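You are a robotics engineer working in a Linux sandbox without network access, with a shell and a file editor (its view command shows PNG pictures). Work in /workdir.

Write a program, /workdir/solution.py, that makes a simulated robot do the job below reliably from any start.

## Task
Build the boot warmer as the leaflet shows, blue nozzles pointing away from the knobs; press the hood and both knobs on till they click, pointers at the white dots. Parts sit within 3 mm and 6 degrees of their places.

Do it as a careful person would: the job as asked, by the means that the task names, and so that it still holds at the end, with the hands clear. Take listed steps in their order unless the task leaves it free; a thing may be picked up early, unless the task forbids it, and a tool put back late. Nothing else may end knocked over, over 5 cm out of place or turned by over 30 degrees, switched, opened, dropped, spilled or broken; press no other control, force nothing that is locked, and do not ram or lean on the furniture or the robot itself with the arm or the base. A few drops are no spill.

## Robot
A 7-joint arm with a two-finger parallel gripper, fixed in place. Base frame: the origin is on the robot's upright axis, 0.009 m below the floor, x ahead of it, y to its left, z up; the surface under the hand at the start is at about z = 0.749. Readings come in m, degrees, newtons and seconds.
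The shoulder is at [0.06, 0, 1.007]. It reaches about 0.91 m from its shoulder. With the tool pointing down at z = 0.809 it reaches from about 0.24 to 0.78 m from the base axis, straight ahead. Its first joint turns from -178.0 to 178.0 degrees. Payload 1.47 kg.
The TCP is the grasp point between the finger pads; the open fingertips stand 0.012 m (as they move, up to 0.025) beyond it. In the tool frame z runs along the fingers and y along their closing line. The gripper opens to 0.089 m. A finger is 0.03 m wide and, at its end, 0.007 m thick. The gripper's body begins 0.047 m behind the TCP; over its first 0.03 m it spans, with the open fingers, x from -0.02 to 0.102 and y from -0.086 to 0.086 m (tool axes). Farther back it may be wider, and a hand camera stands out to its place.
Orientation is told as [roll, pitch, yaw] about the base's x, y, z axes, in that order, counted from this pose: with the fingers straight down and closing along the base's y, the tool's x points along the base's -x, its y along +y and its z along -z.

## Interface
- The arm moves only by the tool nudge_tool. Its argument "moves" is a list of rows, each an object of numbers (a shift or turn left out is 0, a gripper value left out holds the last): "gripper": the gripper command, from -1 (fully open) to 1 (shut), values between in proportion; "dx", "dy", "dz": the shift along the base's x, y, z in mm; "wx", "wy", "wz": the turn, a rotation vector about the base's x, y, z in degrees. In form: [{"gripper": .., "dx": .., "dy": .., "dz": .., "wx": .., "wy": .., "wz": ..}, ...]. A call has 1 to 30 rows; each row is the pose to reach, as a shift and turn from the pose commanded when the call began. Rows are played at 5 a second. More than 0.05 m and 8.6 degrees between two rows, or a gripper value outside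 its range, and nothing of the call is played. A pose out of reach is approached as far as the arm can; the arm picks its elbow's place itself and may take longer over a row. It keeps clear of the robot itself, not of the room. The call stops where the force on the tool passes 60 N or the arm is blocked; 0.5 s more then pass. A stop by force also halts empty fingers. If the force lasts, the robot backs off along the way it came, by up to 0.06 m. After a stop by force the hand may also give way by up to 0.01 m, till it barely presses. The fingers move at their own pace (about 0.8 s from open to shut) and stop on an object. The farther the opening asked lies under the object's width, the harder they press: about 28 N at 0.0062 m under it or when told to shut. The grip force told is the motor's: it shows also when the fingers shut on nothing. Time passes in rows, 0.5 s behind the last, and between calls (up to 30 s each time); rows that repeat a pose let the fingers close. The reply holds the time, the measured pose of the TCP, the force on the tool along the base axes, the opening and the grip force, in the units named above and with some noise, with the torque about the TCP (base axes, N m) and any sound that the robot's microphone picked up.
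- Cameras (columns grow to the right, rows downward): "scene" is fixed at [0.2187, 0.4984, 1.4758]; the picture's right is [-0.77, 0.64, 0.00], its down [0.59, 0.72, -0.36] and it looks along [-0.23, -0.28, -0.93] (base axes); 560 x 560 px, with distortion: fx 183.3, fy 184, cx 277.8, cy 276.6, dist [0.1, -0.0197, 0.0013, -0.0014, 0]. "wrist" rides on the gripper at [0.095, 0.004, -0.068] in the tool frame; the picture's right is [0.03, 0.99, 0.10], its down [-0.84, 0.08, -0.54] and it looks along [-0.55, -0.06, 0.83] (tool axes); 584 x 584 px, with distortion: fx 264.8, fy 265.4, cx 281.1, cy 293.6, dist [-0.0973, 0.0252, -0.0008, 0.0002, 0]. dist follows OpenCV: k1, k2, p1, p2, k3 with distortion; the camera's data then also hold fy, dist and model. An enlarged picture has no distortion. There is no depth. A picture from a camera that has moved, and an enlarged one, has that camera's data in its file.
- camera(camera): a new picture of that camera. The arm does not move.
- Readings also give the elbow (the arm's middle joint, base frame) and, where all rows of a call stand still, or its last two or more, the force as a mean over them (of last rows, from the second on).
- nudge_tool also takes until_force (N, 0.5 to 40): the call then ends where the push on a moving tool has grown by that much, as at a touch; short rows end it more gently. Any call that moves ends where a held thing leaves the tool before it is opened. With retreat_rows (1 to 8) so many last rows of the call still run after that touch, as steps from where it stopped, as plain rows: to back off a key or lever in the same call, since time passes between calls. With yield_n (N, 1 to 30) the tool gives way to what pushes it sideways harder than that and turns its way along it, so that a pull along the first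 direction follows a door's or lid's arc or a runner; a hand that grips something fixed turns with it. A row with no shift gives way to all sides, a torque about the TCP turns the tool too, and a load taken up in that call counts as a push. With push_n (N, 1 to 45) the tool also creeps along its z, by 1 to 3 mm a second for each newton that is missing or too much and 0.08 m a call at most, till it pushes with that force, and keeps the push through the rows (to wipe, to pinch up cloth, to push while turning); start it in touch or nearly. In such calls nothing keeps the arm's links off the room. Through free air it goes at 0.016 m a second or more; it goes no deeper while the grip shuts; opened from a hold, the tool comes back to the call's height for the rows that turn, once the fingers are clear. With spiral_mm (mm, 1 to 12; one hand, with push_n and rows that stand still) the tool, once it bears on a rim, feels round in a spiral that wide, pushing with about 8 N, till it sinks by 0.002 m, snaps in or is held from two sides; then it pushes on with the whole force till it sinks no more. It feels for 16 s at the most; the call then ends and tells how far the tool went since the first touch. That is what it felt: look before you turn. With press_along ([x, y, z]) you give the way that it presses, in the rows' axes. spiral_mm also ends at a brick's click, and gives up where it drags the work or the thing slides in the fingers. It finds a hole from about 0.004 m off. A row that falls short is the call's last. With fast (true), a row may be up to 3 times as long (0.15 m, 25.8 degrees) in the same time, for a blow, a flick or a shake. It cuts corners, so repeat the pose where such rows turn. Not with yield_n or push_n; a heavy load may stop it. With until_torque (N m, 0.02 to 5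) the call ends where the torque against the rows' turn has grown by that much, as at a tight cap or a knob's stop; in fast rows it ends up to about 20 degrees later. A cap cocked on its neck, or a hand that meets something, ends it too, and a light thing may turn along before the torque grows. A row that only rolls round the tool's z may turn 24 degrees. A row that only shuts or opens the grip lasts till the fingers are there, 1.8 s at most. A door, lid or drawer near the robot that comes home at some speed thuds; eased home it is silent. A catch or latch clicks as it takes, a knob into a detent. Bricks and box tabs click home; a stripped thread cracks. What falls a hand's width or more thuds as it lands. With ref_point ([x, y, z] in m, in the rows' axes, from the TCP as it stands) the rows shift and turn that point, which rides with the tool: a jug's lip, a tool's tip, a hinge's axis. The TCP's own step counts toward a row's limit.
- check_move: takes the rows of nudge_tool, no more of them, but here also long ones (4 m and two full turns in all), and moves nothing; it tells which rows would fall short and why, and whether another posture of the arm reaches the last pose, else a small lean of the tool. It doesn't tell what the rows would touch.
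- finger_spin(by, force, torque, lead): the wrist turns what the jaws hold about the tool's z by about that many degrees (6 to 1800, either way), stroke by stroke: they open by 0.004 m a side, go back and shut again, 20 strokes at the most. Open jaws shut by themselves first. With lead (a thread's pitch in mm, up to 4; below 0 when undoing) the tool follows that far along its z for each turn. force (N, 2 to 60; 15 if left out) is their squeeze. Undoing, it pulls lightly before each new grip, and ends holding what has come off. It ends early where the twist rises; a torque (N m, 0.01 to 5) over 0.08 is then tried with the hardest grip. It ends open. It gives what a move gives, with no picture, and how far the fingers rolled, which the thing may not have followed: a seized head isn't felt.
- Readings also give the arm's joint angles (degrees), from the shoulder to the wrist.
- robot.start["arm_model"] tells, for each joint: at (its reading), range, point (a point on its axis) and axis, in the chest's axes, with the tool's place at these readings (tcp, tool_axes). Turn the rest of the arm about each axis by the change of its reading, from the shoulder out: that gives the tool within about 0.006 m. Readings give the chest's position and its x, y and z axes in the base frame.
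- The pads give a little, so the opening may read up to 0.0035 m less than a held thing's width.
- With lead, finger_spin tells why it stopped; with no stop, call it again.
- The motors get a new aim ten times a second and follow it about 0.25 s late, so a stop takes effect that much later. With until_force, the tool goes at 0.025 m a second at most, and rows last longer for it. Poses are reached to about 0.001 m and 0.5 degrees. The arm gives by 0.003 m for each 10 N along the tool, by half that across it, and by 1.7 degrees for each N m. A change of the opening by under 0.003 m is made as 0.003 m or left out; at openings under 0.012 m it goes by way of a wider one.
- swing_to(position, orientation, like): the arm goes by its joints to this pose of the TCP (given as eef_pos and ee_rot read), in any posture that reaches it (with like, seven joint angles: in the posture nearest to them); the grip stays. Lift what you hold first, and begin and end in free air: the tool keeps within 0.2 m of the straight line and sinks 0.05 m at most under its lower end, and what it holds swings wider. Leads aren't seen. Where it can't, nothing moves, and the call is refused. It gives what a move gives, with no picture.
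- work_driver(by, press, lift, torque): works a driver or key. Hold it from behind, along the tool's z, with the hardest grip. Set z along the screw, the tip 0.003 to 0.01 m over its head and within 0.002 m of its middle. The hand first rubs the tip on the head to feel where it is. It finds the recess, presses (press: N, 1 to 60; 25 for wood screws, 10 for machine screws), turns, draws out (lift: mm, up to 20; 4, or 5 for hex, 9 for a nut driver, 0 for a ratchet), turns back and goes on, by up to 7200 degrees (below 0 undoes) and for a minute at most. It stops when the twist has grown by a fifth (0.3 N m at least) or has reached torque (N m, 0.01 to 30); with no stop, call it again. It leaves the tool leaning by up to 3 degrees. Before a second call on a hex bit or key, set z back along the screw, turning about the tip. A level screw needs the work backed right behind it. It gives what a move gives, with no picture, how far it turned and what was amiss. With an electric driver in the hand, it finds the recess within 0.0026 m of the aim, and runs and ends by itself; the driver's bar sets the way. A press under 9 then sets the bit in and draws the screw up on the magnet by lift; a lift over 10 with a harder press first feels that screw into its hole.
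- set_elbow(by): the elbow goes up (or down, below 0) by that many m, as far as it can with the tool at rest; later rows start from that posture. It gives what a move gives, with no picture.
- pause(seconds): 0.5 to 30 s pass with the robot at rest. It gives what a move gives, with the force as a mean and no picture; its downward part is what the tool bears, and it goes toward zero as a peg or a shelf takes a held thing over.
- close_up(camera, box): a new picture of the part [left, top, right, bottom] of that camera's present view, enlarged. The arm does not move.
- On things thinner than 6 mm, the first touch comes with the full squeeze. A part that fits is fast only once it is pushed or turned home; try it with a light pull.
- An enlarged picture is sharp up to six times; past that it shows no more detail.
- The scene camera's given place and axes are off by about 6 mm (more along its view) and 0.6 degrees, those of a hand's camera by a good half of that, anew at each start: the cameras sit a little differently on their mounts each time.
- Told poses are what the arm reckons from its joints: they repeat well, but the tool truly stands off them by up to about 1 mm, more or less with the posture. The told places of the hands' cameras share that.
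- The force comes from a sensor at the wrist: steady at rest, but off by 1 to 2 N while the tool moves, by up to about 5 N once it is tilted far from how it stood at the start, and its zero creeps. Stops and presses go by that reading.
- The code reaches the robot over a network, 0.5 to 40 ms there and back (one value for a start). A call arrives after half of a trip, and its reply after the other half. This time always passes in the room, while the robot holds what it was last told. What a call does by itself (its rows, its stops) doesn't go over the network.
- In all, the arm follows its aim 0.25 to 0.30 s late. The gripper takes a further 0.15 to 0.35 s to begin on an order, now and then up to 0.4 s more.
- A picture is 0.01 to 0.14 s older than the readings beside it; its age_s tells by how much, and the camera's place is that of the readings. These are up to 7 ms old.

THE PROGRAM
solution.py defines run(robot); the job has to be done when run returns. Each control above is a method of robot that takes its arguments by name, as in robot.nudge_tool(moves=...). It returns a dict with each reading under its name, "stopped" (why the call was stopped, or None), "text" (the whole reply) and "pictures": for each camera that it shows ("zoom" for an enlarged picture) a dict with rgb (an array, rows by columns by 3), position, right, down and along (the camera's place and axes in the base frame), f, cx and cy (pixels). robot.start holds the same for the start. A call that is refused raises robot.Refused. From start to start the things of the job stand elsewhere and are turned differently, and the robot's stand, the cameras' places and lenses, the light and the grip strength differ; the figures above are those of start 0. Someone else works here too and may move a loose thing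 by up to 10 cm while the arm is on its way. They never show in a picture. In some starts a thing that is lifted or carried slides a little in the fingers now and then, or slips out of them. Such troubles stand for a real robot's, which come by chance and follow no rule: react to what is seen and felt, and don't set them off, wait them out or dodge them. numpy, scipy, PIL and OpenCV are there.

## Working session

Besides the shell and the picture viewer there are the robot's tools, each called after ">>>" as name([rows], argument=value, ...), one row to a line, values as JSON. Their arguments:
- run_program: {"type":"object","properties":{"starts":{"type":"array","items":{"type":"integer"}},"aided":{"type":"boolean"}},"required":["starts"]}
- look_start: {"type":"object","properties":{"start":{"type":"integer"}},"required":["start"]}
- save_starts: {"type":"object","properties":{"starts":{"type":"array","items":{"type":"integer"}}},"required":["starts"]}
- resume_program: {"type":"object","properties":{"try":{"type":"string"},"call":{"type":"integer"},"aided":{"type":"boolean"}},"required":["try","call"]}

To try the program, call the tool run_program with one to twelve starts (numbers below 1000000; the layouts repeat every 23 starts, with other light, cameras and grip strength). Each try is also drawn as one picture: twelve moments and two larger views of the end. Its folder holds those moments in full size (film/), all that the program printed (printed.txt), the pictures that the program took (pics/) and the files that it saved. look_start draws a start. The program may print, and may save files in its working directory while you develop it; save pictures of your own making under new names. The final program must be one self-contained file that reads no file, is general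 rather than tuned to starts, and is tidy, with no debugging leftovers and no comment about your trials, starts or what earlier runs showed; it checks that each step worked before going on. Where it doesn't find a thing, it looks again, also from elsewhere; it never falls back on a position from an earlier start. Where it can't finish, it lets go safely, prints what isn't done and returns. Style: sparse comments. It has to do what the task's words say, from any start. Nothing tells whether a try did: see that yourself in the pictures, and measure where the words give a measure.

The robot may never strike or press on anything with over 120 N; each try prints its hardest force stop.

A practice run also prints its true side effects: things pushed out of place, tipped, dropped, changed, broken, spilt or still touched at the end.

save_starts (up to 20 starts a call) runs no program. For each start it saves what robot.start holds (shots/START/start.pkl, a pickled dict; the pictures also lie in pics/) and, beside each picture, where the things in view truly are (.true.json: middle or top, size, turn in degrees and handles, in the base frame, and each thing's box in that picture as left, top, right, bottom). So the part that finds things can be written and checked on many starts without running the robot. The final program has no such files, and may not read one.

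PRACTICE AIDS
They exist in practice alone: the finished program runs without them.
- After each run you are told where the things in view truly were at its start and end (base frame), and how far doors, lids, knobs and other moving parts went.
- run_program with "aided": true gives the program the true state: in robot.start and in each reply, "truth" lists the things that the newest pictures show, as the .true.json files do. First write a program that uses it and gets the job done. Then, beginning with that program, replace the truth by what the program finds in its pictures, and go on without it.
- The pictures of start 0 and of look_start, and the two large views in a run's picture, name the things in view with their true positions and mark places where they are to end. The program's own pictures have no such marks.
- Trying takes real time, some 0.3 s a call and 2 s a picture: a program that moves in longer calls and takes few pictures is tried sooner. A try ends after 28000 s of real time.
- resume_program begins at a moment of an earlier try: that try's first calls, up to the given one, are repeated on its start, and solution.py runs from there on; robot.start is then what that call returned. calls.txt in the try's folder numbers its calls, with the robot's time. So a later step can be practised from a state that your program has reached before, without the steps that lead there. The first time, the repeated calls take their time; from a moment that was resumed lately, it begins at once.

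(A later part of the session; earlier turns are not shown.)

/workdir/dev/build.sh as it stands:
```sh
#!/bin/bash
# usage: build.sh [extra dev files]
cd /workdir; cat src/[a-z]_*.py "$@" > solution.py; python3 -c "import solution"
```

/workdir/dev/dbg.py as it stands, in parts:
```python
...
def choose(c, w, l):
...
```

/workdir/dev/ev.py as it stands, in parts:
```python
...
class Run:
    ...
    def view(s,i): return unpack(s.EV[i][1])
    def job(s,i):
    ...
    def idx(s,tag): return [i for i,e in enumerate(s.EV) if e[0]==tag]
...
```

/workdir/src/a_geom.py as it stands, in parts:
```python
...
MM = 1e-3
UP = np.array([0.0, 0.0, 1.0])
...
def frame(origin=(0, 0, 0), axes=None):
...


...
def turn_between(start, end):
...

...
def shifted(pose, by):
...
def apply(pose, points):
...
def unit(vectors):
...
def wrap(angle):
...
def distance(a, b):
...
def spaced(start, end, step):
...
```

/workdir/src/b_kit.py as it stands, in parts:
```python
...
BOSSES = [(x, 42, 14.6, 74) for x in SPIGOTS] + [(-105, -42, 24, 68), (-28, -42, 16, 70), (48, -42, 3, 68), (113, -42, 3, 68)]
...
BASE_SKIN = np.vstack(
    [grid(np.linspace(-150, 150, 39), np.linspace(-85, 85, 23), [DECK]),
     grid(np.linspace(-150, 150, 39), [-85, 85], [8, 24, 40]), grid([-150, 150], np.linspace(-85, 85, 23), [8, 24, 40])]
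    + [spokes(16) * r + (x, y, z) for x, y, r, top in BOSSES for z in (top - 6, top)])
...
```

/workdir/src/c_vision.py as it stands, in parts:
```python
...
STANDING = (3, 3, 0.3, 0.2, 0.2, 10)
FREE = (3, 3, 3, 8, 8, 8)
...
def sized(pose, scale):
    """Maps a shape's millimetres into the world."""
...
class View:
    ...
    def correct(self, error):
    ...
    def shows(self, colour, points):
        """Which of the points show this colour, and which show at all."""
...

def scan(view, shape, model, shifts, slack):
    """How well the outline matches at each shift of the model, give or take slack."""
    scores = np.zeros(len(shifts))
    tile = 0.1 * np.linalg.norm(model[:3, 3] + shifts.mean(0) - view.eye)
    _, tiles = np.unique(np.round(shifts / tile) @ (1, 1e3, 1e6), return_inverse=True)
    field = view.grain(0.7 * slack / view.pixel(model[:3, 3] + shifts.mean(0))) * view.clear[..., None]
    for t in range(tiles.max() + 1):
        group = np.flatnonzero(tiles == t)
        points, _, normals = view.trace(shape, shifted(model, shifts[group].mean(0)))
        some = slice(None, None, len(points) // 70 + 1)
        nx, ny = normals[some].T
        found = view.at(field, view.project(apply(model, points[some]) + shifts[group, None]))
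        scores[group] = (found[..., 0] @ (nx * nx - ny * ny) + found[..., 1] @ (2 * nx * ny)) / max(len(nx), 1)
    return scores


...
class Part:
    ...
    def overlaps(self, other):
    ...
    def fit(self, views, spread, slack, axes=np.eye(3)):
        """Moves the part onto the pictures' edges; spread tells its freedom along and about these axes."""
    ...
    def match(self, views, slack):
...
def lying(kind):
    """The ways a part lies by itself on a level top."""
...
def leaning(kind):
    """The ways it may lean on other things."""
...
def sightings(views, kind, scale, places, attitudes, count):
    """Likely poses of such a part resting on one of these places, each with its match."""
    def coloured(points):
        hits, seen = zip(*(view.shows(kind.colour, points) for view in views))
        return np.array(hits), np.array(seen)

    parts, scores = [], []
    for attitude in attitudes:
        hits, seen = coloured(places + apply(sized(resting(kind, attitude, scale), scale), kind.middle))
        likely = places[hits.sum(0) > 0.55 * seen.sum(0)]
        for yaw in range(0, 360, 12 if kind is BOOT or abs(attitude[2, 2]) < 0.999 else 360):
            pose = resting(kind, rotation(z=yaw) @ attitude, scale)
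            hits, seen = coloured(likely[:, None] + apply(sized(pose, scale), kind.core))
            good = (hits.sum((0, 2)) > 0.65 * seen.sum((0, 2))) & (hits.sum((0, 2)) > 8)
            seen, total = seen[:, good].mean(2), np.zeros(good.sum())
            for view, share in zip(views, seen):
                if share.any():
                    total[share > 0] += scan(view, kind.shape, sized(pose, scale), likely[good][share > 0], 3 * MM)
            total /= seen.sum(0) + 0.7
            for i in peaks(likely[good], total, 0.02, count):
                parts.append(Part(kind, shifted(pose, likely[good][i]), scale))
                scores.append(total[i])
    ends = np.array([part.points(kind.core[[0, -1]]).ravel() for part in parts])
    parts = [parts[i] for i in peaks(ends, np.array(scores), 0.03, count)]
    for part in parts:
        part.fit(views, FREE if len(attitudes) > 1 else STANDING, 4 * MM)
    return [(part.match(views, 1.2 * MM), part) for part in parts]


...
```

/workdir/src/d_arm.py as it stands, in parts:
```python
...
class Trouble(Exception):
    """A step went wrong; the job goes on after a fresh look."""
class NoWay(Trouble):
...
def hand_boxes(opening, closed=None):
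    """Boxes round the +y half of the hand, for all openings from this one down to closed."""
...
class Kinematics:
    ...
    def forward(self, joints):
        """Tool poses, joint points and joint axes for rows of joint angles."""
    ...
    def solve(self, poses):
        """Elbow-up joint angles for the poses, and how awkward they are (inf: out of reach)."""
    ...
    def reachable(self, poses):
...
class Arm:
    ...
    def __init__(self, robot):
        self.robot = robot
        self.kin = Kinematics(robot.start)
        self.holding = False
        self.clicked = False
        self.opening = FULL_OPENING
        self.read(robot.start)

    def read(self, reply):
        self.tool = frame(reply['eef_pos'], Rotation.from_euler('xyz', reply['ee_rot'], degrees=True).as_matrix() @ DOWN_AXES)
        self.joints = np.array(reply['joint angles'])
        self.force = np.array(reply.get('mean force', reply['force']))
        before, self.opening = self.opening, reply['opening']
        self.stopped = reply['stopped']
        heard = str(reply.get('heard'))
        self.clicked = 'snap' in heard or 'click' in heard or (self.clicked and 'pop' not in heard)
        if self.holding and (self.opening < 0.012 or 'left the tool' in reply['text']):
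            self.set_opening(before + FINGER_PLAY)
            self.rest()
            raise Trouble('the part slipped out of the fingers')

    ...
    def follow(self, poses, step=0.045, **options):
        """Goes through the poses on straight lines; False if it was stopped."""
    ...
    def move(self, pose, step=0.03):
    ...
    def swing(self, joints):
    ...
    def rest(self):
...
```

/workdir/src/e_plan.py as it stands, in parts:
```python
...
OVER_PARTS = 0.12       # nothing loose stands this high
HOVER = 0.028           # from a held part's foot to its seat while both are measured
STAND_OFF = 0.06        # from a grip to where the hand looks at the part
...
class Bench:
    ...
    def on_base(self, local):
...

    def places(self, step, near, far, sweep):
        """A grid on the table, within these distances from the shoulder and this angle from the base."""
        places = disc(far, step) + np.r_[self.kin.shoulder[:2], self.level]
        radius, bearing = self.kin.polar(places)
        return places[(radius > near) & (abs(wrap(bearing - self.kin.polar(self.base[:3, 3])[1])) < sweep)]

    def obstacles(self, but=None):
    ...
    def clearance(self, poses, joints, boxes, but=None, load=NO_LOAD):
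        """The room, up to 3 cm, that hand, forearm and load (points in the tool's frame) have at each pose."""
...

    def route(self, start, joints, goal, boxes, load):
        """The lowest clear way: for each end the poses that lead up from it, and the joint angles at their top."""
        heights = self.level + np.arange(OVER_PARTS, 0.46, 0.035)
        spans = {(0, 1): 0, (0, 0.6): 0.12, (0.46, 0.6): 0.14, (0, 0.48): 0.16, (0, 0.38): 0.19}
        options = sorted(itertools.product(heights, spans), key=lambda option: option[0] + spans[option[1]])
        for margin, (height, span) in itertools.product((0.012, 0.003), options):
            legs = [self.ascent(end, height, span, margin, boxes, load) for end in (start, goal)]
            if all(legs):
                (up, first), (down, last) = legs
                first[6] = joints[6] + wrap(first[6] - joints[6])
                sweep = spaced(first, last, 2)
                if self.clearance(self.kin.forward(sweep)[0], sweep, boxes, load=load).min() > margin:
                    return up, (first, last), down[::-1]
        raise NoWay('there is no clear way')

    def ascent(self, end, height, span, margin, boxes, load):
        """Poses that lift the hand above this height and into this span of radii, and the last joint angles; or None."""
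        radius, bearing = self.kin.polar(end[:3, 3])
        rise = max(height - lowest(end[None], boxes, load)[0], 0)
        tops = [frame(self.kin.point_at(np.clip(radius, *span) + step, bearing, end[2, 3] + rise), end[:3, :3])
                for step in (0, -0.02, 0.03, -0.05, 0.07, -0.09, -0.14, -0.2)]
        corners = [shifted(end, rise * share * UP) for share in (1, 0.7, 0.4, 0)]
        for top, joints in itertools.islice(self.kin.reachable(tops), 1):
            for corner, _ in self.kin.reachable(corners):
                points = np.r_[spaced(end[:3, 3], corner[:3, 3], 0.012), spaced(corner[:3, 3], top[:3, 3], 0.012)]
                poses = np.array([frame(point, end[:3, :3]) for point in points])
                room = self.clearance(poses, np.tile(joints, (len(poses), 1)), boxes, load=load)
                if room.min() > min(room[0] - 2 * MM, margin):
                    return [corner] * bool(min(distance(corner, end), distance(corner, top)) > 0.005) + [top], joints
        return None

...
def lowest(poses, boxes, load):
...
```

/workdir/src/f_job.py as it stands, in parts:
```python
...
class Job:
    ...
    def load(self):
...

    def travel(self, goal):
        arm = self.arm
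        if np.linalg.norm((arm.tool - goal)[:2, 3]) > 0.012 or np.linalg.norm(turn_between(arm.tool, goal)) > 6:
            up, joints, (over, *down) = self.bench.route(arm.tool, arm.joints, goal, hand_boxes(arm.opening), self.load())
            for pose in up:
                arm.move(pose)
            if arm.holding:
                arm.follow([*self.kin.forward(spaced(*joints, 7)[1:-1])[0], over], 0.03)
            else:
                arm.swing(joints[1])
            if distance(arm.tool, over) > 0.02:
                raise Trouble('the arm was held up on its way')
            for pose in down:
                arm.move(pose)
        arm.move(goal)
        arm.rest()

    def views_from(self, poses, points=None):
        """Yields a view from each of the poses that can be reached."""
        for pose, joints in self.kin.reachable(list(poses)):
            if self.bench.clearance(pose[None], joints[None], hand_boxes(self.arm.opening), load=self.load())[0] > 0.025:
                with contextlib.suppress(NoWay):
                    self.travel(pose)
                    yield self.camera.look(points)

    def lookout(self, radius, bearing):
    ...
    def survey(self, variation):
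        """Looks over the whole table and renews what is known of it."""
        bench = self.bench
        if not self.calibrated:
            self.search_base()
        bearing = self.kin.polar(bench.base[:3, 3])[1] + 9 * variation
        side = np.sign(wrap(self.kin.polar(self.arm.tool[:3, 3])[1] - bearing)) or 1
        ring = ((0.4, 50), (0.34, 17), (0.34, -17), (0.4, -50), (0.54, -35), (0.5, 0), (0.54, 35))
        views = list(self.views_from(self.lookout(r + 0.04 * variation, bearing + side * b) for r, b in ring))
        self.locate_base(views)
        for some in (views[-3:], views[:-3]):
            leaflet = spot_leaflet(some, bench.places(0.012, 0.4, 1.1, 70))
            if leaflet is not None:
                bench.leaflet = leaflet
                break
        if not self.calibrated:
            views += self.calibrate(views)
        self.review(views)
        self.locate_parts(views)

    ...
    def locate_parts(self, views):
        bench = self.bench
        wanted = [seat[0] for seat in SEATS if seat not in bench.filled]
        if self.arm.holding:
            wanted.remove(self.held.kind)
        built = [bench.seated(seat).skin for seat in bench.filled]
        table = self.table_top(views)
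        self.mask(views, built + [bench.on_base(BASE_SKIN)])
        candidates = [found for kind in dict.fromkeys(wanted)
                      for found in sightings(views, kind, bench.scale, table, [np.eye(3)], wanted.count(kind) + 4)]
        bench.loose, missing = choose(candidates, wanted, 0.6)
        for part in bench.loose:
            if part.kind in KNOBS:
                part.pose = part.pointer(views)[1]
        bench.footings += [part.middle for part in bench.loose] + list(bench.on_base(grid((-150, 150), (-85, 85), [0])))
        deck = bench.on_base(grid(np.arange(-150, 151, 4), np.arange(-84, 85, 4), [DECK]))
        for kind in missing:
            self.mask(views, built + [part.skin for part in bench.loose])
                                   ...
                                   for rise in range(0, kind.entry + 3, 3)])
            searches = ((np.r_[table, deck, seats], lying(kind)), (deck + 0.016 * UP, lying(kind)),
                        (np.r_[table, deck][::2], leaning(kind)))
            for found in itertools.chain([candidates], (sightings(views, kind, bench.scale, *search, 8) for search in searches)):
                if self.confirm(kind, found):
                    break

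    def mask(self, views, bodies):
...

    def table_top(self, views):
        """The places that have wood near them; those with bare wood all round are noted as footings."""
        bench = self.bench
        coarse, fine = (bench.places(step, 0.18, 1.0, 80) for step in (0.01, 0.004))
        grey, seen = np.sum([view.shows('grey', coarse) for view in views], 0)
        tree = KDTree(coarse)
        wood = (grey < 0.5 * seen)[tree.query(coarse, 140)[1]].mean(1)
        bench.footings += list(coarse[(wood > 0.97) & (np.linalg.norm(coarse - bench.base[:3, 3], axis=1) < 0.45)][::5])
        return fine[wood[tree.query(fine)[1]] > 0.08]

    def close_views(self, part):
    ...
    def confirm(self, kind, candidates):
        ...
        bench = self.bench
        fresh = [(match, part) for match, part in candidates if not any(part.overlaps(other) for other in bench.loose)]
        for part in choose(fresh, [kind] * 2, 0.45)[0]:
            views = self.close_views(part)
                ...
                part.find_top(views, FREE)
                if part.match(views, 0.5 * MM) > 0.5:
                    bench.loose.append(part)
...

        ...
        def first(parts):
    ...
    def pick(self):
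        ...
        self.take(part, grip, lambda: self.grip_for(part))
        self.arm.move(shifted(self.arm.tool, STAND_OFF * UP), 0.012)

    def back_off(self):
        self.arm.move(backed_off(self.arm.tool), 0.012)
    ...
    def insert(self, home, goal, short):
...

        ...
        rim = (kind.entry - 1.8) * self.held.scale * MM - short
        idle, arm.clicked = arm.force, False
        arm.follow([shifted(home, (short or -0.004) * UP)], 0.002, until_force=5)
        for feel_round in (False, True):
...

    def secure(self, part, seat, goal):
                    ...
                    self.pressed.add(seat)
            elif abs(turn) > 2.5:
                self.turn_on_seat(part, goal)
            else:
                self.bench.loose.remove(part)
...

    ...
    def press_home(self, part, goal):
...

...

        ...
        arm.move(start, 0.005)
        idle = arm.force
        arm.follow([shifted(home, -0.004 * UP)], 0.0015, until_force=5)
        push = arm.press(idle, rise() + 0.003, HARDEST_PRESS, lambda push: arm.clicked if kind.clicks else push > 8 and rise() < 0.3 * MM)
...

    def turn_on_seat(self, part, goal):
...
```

```bash
cd /workdir && python3 - <<'EOF'
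import re
def sub(f,a,b):
    s=open(f).read(); assert s.count(a)==1,(f,a,s.count(a)); open(f,'w').write(s.replace(a,b))
V='src/c_vision.py'; E='src/e_plan.py'; F='src/f_job.py'; D='src/d_arm.py'
sub(V,'''def scan(view, shape, model, shifts, slack):
    """How well the outline matches at each shift of the model, give or take slack."""
    scores = np.zeros(len(shifts))
    tile = 0.1 * np.linalg.norm''','''def scan(view, shape, model, shifts, slack, angle=0.1):
    """How well the outline matches at each shift of the model, give or take slack; one outline serves for this angle of view."""
    scores = np.zeros(len(shifts))
    tile = angle * np.linalg.norm''')
sub(V,'''    parts, scores = [], []
    for attitude in attitudes:''','''    parts, scores = [], []
    spread, angle = (FREE, 0.25) if len(attitudes) > 1 else (STANDING, 0.1)
    for attitude in attitudes:''')
sub(V,"likely[good][share > 0], 3 * MM)","likely[good][share > 0], 3 * MM, angle)")
sub(V,"part.fit(views, FREE if len(attitudes) > 1 else STANDING, 4 * MM)","part.fit(views, spread, 4 * MM)")

sub(E,'''    def route(self, start, joints, goal, boxes, load):
        """The lowest clear way: for each end the poses that lead up from it, and the joint angles at their top."""
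        heights = self.level + np.arange(OVER_PARTS, 0.46, 0.035)
        spans = {(0, 1): 0, (0, 0.6): 0.12, (0.46, 0.6): 0.14, (0, 0.48): 0.16, (0, 0.38): 0.19}
        options = sorted(itertools.product(heights, spans), key=lambda option: option[0] + spans[option[1]])
        for margin, (height, span) in itertools.product((0.012, 0.003), options):
            legs = [self.ascent(end, height, span, margin, boxes, load) for end in (start, goal)]
            if all(legs):
                (up, first), (down, last) = legs
                first[6] = joints[6] + wrap(first[6] - joints[6])
                sweep = spaced(first, last, 2)
                if self.clearance(self.kin.forward(sweep)[0], sweep, boxes, load=load).min() > margin:
                    return up, (first, last), down[::-1]
        raise NoWay('there is no clear way')
''','''    def route(self, start, joints, goal, boxes, load):
        """The lowest clear way: the poses that lead up, the joint angles at both ends of the sweep, and the poses that lead down."""
        def way(heights, span, margin):
            rising = self.ascent(start, heights[0], span, margin, boxes, load)
            falling = rising and self.ascent(goal, heights[1], span, margin, boxes, load)
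            if falling:
                (up, first), (down, last) = rising, falling
                first[6] = joints[6] + wrap(first[6] - joints[6])
                sweep = spaced(first, last, 2)
                if self.clearance(self.kin.forward(sweep)[0], sweep, boxes, load=load).min() > margin:
                    return up, (first, last), down[::-1]
            return None

        spans = {(0, 1): 0, (0, 0.6): 0.12, (0.46, 0.6): 0.14, (0, 0.48): 0.16, (0, 0.38): 0.19}
        options = sorted(itertools.product(np.arange(OVER_PARTS, 0.46, 0.035), spans), key=lambda option: option[0] + spans[option[1]])
        for margin, (height, span) in itertools.product((0.012, 0.003), options):
            level = way((height, height), span, margin)
            if level:
                # A load is kept low for as long as there is ample room.
                ramps = (way((low, high), span, 0.022) for low in np.arange(LIFT, height, 0.03) for high in (height, height + 0.04))
                return next(filter(None, ramps), level) if len(load) else level
        raise NoWay('there is no clear way')
''')
sub(E,"rise = max(height - lowest(end[None], boxes, load)[0], 0)","rise = max(self.level + height - lowest(end[None], boxes, load)[0], 0)")
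sub(E,'''        corners = [shifted(end, rise * share * UP) for share in (1, 0.7, 0.4, 0)]
        for top, joints in itertools.islice(self.kin.reachable(tops), 1):
            for corner, _ in self.kin.reachable(corners):''','''        corners = [corner for corner, _ in self.kin.reachable([shifted(end, rise * share * UP) for share in (1, 0.7, 0.4)])]
        for top, joints in self.kin.reachable(tops)[:1]:
            for corner in corners + [end]:''')
sub(E,'''HOVER = 0.028 ''','''LIFT = 0.03             # how far a part is raised before it is carried
HOVER = 0.028 ''')

sub(F,"        self.arm.move(shifted(self.arm.tool, STAND_OFF * UP), 0.012)\n\n    def back_off","        self.arm.move(shifted(self.arm.tool, LIFT * UP), 0.008)\n\n    def back_off")
sub(F,'''            for pose in up:
                arm.move(pose)
            if arm.holding:
                arm.follow([*self.kin.forward(spaced(*joints, 7)[1:-1])[0], over], 0.03)''','''            for pose in up:
                arm.move(pose)
            if arm.holding:
                arm.follow([*self.kin.forward(spaced(*joints, 7)[1:-1])[0], over], 0.025)''')
sub(F,'''        views = list(self.views_from(self.lookout(r + 0.04 * variation, bearing + side * b) for r, b in ring))
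''','''        stations = ([self.lookout(r + 0.04 * (variation + out), bearing + side * b) for out in range(3)] for r, b in ring)
        views = [view for poses in stations for view in itertools.islice(self.views_from(poses), 1)]
        if len(views) < 2:
            self.arm.follow([shifted(self.arm.tool, 0.04 * (UP + unit(self.kin.shoulder - self.arm.tool[:3, 3])))], 0.005, until_force=6)
            raise Trouble('there is no way to a place from which to look')
''')
sub(F,'''        table = self.table_top(views)
        self.mask(views, built + [bench.on_base(BASE_SKIN)])
        candidates = [found for kind in dict.fromkeys(wanted)
                      for found in sightings(views, kind, bench.scale, table, [np.eye(3)], wanted.count(kind) + 4)]
''','''        places = bench.places(0.004, 0.18, 1.0, 80)
        table = self.table_top(views, places)
        self.mask(views, built + [bench.on_base(BASE_SKIN)])
        candidates = [found for kind in dict.fromkeys(wanted)
                      for found in sightings(views, kind, bench.scale, places, [np.eye(3)], wanted.count(kind) + 4)]
''')
sub(F,'''            searches = ((np.r_[table, deck, seats], lying(kind)), (deck + 0.016 * UP, lying(kind)),
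                        (np.r_[table, deck][::2], leaning(kind)))
''','''            beside = table[KDTree(bench.obstacles()).query(table, distance_upper_bound=0.1)[0] < 0.6 * kind.height * MM]
            searches = ((np.r_[table, deck, seats], lying(kind)), (deck + 0.016 * UP, lying(kind)),
                        (np.r_[beside, deck][::2], leaning(kind)))
''')
sub(F,'''    def table_top(self, views):
        """The places that have wood near them; those with bare wood all round are noted as footings."""
        bench = self.bench
        coarse, fine = (bench.places(step, 0.18, 1.0, 80) for step in (0.01, 0.004))
        grey, seen = np.sum([view.shows('grey', coarse) for view in views], 0)
        tree = KDTree(coarse)
        wood = (grey < 0.5 * seen)[tree.query(coarse, 140)[1]].mean(1)
        bench.footings += list(coarse[(wood > 0.97) & (np.linalg.norm(coarse - bench.base[:3, 3], axis=1) < 0.45)][::5])
        return fine[wood[tree.query(fine)[1]] > 0.08]
''','''    def table_top(self, views, places):
        """Those of the places that have wood near them; spots with bare wood all round are noted as footings."""
        bench = self.bench
        spots = bench.places(0.01, 0.18, 1.0, 80)
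        grey, seen = np.sum([view.shows('grey', spots) for view in views], 0)
        wood = (grey < 0.5 * seen)[KDTree(spots).query(spots, 140)[1]].mean(1)
        bench.footings += list(spots[(wood > 0.97) & (np.linalg.norm(spots - bench.base[:3, 3], axis=1) < 0.45)][::5])
        known = np.vstack([spots[wood > 0.4], bench.base[:3, 3], *bench.footings])
        return places[KDTree(known).query(places)[0] < 0.2]
''')
sub(F,'''        fresh = [(match, part) for match, part in candidates if not any(part.overlaps(other) for other in bench.loose)]
''','''        fresh = [(match, part) for match, part in candidates if bench.has_room_for(part)]
''')
sub(F,"                if part.match(views, 0.5 * MM) > 0.5:","                if part.match(views, 0.5 * MM) > 0.5 and bench.has_room_for(part):")
sub(E,'''    def places(self, step''','''    def has_room_for(self, part):
        """False for a supposed part that coincides with another one or with a socket of the base."""
        x, y, z = apply(np.linalg.inv(sized(self.base, self.scale)), part.middle)
        sunk = any(np.hypot(x - bx, y - by) < radius - 3 and z < top for bx, by, radius, top in BOSSES)
        return not sunk and not any(part.overlaps(other) for other in self.loose)

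    def places(self, step''')
sub(F,'''        idle = arm.force
        arm.follow([shifted(home, -0.004 * UP)], 0.0015, until_force=5)''','''        idle, arm.clicked = arm.force, False
        arm.follow([shifted(home, -0.004 * UP)], 0.0015, until_force=5)''')
sub(F,'''            elif abs(turn) > 2.5:
                self.turn_on_seat(part, goal)
''','''            elif abs(turn) > 3.2:
                pops = self.arm.pops
                self.turn_on_seat(part, goal)
                if self.arm.pops > pops:
                    self.pressed.discard(seat)
''')
sub(D,"        self.clicked = False\n","        self.clicked = False\n        self.pops = 0           # how often a catch was heard to come open\n")
sub(D,"        if self.holding and (self.opening","        self.pops += 'pop' in heard\n        if self.holding and (self.opening")
EOF
dev/build.sh dev/dbg.py
cat > /tmp/t.py <<'EOF'
exec(open('/workdir/dev/ev.py').read())
# routes for all picks of some runs
for name in ('015_start58','015_start61'):
    R=Run(name); out=[]
    I=R.idx('place')[::2]
    for i in I:
        k=max(x for x in R.idx('inspect') if x<i)
        j0=R.job(k); j=R.job(i); start=shifted(j0.arm.tool@frame((0,0,STAND_OFF)),LIFT*UP); t=time.time()
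        boxes=hand_boxes(j.arm.opening); up,q,down=j.bench.route(start,j0.arm.joints,j.arm.tool,boxes,j.load())
        h=lambda p:(lowest(p[None],boxes,j.load())[0]-j.bench.level)*1e3
        out.append('%s %.0f>%.0f>%.0f %.1fs'%(j.held.kind.name[:6],h(up[-1]),h(down[0]),h(j.arm.tool),time.time()-t))
    print(name,' | '.join(out))
EOF
python3 /tmp/t.py
```

```text
015_start58 air fi 60>120>93 0.2s | filter 30>160>114 0.2s | scent  90>160>95 0.3s | heat k 60>120>92 0.1s | timer  31>160>92 0.1s | air pi 90>120>98 0.4s | air pi 90>195>98 0.4s | air pi 60>160>98 0.3s | air pi 90>230>98 0.7s | glove  120>169>169 0.5s | glove  150>195>168 0.8s | air pi 120>265>169 1.2s | air pi 120>169>169 0.4s | boot n 180>265>239 1.3s | boot n 190>229>229 1.5s
015_start61 air fi 90>120>102 0.3s | filter 60>160>126 0.2s | scent  90>195>105 0.3s | heat k 30>160>102 0.2s | timer  90>120>102 0.7s | air pi 90>195>108 0.7s | air pi 120>265>107 1.5s | air pi 210>265>69 2.0s | air pi 120>230>108 0.6s | air pi 120>230>107 0.6s | glove  155>189>189 0.7s | glove  120>265>188 0.9s | air pi 120>189>189 0.3s | air pi 120>189>189 0.5s | boot n 260>269>269 1.4s | boot n 155>269>269 1.2s
```

```bash
cd /workdir && python3 - <<'EOF'
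def sub(f,a,b):
    s=open(f).read(); assert s.count(a)==1,(f,a,s.count(a)); open(f,'w').write(s.replace(a,b))
def between(f,a,b,new):
    s=open(f).read(); i=s.index(a); k=s.index(b,i); open(f,'w').write(s[:i]+new+s[k:])
open('dev/ed.py','w').write('''def sub(f,a,b):
    s=open(f).read(); assert s.count(a)==1,(f,a,s.count(a)); open(f,'w').write(s.replace(a,b))
def between(f,a,b,new):
    s=open(f).read(); i=s.index(a); k=s.index(b,i); open(f,'w').write(s[:i]+new+s[k:])
G='src/a_geom.py'; K='src/b_kit.py'; V='src/c_vision.py'; E='src/e_plan.py'; F='src/f_job.py'; D='src/d_arm.py'
''')
V='src/c_vision.py'; E='src/e_plan.py'; F='src/f_job.py'; D='src/d_arm.py'
between(E,'    def route(','    def ascent(','''    def route(self, start, joints, goal, boxes, load):
        """The lowest clear way: the poses that lead up, the joint angles of the sweep, and the poses that lead down."""
        spans = {(0, 1): 0, (0, 0.6): 0.12, (0.46, 0.6): 0.14, (0, 0.48): 0.16, (0, 0.38): 0.19}
        options = sorted(itertools.product(np.arange(OVER_PARTS, 0.46, 0.035), spans), key=lambda option: option[0] + spans[option[1]])
        for margin, (height, span) in itertools.product((0.012, 0.003), options):
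            rising = self.ascent(start, height, span, margin, boxes, load)
            falling = rising and self.ascent(goal, height, span, margin, boxes, load)
            if falling:
                (up, first), (down, last) = rising, falling
                first[6] = joints[6] + wrap(first[6] - joints[6])
                sweep = spaced(first, last, 2)
                if self.clearance(self.kin.forward(sweep)[0], sweep, boxes, load=load).min() > margin:
                    return up, sweep, down[::-1]
        raise NoWay('there is no clear way')

    def lowered(self, path, ends, boxes, load):
        """The path brought as far down as ample room allows, so that a load has not far to fall; ends lie before and behind it."""
        heights = lowest(path, boxes, load)
        floor = np.full(len(path), self.level + LIFT)
        for i, end in zip((0, -1), ends):
            floor[i] = heights[i] - (path[i] - end)[2, 3] * (np.linalg.norm((path[i] - end)[:2, 3]) < 0.003)
        need, free = heights.copy(), np.flatnonzero(heights > floor)
        while len(free):
            lower = np.maximum(need[free] - 0.015, floor[free])
            poses = np.array([shifted(path[i], (z - heights[i]) * UP) for i, z in zip(free, lower)])
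            joints, strain = self.kin.solve(poses)
            clear = np.isfinite(strain) & (self.clearance(poses, joints, boxes, load=load) > 0.02)
            need[free[clear]] = lower[clear]
            free = free[clear & (lower > floor[free])]
        need = np.minimum(np.maximum.accumulate(need), np.maximum.accumulate(need[::-1])[::-1])
        need = (need - 0.8 * cdist(path[:, :2, 3], path[:, :2, 3])).max(1)
        return [shifted(pose, min(by, 0) * UP) for pose, by in zip(path, need - heights)]

''')
between(F,'    def travel(','    def views_from(','''    def travel(self, goal):
        arm, boxes, load = self.arm, hand_boxes(self.arm.opening), self.load()
        if np.linalg.norm((arm.tool - goal)[:2, 3]) > 0.012 or np.linalg.norm(turn_between(arm.tool, goal)) > 6:
            (*up, top), sweep, (over, *down) = self.bench.route(arm.tool, arm.joints, goal, boxes, load)
            if arm.holding:
                path = np.array([top, *self.kin.forward(sweep[1:-1:2])[0], over])
                top, *path, over = self.bench.lowered(path, (arm.tool, goal), boxes, load)
            for pose in (*up, top):
                arm.move(pose)
            if not (arm.follow([*path, over], 0.03) if arm.holding else arm.swing(sweep[-1])) or distance(arm.tool, over) > 0.02:
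                raise Trouble('the arm was held up on its way')
            for pose in down:
                arm.move(pose)
        arm.move(goal)
        arm.rest()

''')
EOF
cat > /tmp/t.py <<'EOF'
exec(open('/workdir/dev/ev.py').read())
for name in ('015_start58','015_start61'):
    R=Run(name); out=[]
    I=R.idx('place')[::2]
    for i in I:
        k=max(x for x in R.idx('inspect') if x<i)
        j0=R.job(k); j=R.job(i); start=shifted(j0.arm.tool@frame((0,0,STAND_OFF)),LIFT*UP); t=time.time()
        boxes=hand_boxes(j.arm.opening); up,q,down=j.bench.route(start,j0.arm.joints,j.arm.tool,boxes,j.load())
        path=np.array([up[-1],*j.kin.forward(q[1:-1:2])[0],down[0]]); low=np.array(j.bench.lowered(path,(start,j.arm.tool),boxes,j.load()))
        h=lambda p:((lowest(p,boxes,j.load())-j.bench.level)*1e3).round().astype(int)
        print(j.held.kind.name[:6],h(path)[0],h(low)[np.linspace(0,len(low)-1,7).astype(int)],h(j.arm.tool[None]),len(low),'%.0fmm'%(1e3*np.linalg.norm(np.diff(low[:,:3,3],axis=0),axis=1).max()),'%.1fs'%(time.time()-t))
EOF
python3 /tmp/t.py | paste - -
```

```text
air fi 120 [33 49 81 86 96 94 93] [93] 16 17mm 0.1s	filter 120 [ 30  30  30  59  86 112 115] [114] 32 11mm 0.2s
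scent  120 [ 61  70  88 107 107 100  95] [95] 17 10mm 0.1s	heat k 120 [33 45 45 45 53 76 92] [92] 9 37mm 0.1s
timer  120 [ 31  31  31  59  90 105  92] [92] 14 26mm 0.1s	air pi 120 [ 83  89  89 102 102 103 104] [98] 30 4mm 0.1s
air pi 155 [ 30  30  51 106 142 157 132] [98] 17 30mm 0.2s	air pi 120 [ 72  78  90  96 105 105 101] [98] 18 7mm 0.1s
air pi 190 [ 30  68 103 118 163 177 152] [98] 56 12mm 0.4s	glove  120 [ 87 110 110 110 110 152 169] [169] 24 25mm 0.2s
glove  155 [104 118 145 164 166 167 168] [168] 17 15mm 0.2s	air pi 225 [ 30  30  30 102 189 229 209] [169] 64 14mm 0.8s
air pi 120 [ 75  88 112 134 157 163 169] [169] 19 13mm 0.1s	boot n 225 [128 153 179 207 227 232 239] [239] 45 7mm 0.6s
boot n 190 [119 138 162 185 208 219 229] [229] 48 5mm 0.7s	air fi 120 [ 88  91  98 108 108 107 103] [102] 18 8mm 0.1s
filter 120 [ 30  33  65  77 111 128 126] [126] 12 28mm 0.1s	scent  155 [ 46  57 102 125 140 140 106] [105] 10 37mm 0.2s
heat k 120 [ 30  48  70  92  92 106 102] [102] 31 7mm 0.2s	timer  120 [ 63  83  99 100 100 105 103] [102] 56 4mm 0.3s
air pi 155 [ 37  75 113 127 113 109 108] [108] 45 10mm 0.3s	air pi 225 [225 198 198 198 198 187 163] [107] 46 8mm 0.7s
air pi 225 [ 53 124 193 188 187 147  93] [69] 31 27mm 0.6s	air pi 190 [ 85  85 120 160 190 190 164] [108] 26 16mm 0.3s
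air pi 190 [ 85  85 119 155 190 190 166] [107] 22 19mm 0.3s	glove  155 [ 53  90 148 178 184 187 189] [189] 22 24mm 0.2s
glove  225 [ 31  31  31  67 125 179 188] [188] 29 23mm 0.5s	air pi 120 [ 30  34  68 104 140 177 189] [189] 13 30mm 0.1s
air pi 120 [ 61  87 109 133 163 185 189] [189] 20 17mm 0.2s	boot n 260 [140 181 236 265 267 267 269] [269] 14 45mm 0.5s
boot n 155 [ 79 113 150 188 226 259 269] [269] 38 10mm 0.5s	
```

```bash
cd /workdir && sed -i 's/sweep\[1:-1:2\]/sweep[3:-1:3]/' src/f_job.py && cat > dev/t_find.py <<'EOF'
# replays surveys offline: t_find.py RUN... ; confirm is replaced by a comparison with the truth
exec(open('/workdir/dev/ev.py').read())
for name in sys.argv[1:]:
    name,_,sel=name.partition(':')
    R=Run(name); wide=[i for i in R.idx('views_from') if R.EV[i][1][1].get('dist') is not None]
    groups=np.split(wide,np.flatnonzero(np.diff(wide)>1)+1)
    for gi,g in enumerate(groups):
        if sel and str(gi) not in sel.split(','): continue
        if gi: g=g[-7:]
        j=R.job(min(g[-1]+1,len(R.EV)-1)); B=j.bench; V=[R.view(i) for i in g]; T=[x for i in g for x in R.EV[i][3]]
        for v in V: v.warmth=j.camera.warmth; v.correct(j.camera.error)
        real=lambda p:any(x['name']==p.kind.name and np.linalg.norm(x['centre']-p.middle)<.018 for x in T)
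        out=[]
        def confirm(kind,c):
            c=[(m,p) for m,p in c if B.has_room_for(p)]; out.append(kind.name[:5]+':')
            for p in choose(c,[kind]*2,.45)[0]:
                out.append('%.2f%s'%([m for m,q in c if q is p][0],'+' if real(p) else 'F'))
                if real(p): B.loose.append(p); return True
        j.confirm=confirm; t=time.time(); j.locate_parts(V)
        print(name,gi,'n',len(g),'missing',15-len(B.loose)-len(B.filled),'false',[p.kind.name for p in B.loose if not real(p)],*out,'%.0fs'%(time.time()-t),flush=True)
EOF
(python3 dev/t_find.py 016_start66:0,1,2,3,4,5 015_start61 > /tmp/a.txt 2>&1 &  python3 dev/t_find.py 016_start65 016_start63:6,7 > /tmp/b.txt 2>&1; wait); cat /tmp/a.txt /tmp/b.txt
```

```text
016_start66 0 n 10 missing 0 false [] 18s
016_start66 1 n 5 missing 1 false [] heat : heat : heat : heat : 21s
016_start66 2 n 5 missing 0 false [] air p: 0.56+ 6s
016_start66 3 n 7 missing 0 false [] heat : heat : 0.68+ 15s
016_start66 4 n 5 missing 0 false [] 5s
016_start66 5 n 7 missing 0 false [] 8s
015_start61 0 n 12 missing 0 false [] glove: 0.60+ 22s
015_start61 1 n 7 missing 0 false [] 10s
015_start61 2 n 7 missing 0 false [] air p: air p: 0.80+ air p: air p: 0.72+ 116s
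015_start61 3 n 7 missing 0 false [] air p: air p: 0.76+ 58s
015_start61 4 n 7 missing 0 false [] glove: glove: 0.73+ 7s
015_start61 5 n 7 missing 0 false [] 0s
016_start65 0 n 12 missing 0 false [] 21s
016_start65 1 n 7 missing 0 false [] scent: scent: 0.80+ 10s
016_start65 2 n 7 missing 0 false [] air p: air p: 0.87+ 59s
016_start65 3 n 7 missing 0 false [] air p: air p: 0.71+ 54s
016_start65 4 n 7 missing 0 false [] glove: glove: 0.46+ 6s
016_start65 5 n 7 missing 0 false [] glove: glove: 0.60+ 6s
016_start65 6 n 7 missing 0 false [] air p: air p: 0.69+ 50s
016_start65 7 n 7 missing 0 false [] boot : boot : 0.62+ 4s
016_start65 8 n 7 missing 0 false [] boot : boot : 0.70+ 4s
016_start65 9 n 6 missing 0 false [] boot : boot : 0.75+ 3s
016_start65 10 n 7 missing 0 false [] boot : boot : 0.81+ 2s
016_start65 11 n 7 missing 0 false [] 0s
016_start63 6 n 7 missing 1 false [] air p: air p: air p: air p: 132s
```

```bash
cd /workdir && sed -i 's/choose(fresh, \[kind\] \* 2, 0.45)/choose(fresh, [kind] * 2, 0.4)/' src/f_job.py && dev/build.sh dev/dbg.py
```

```text
(no output)
```

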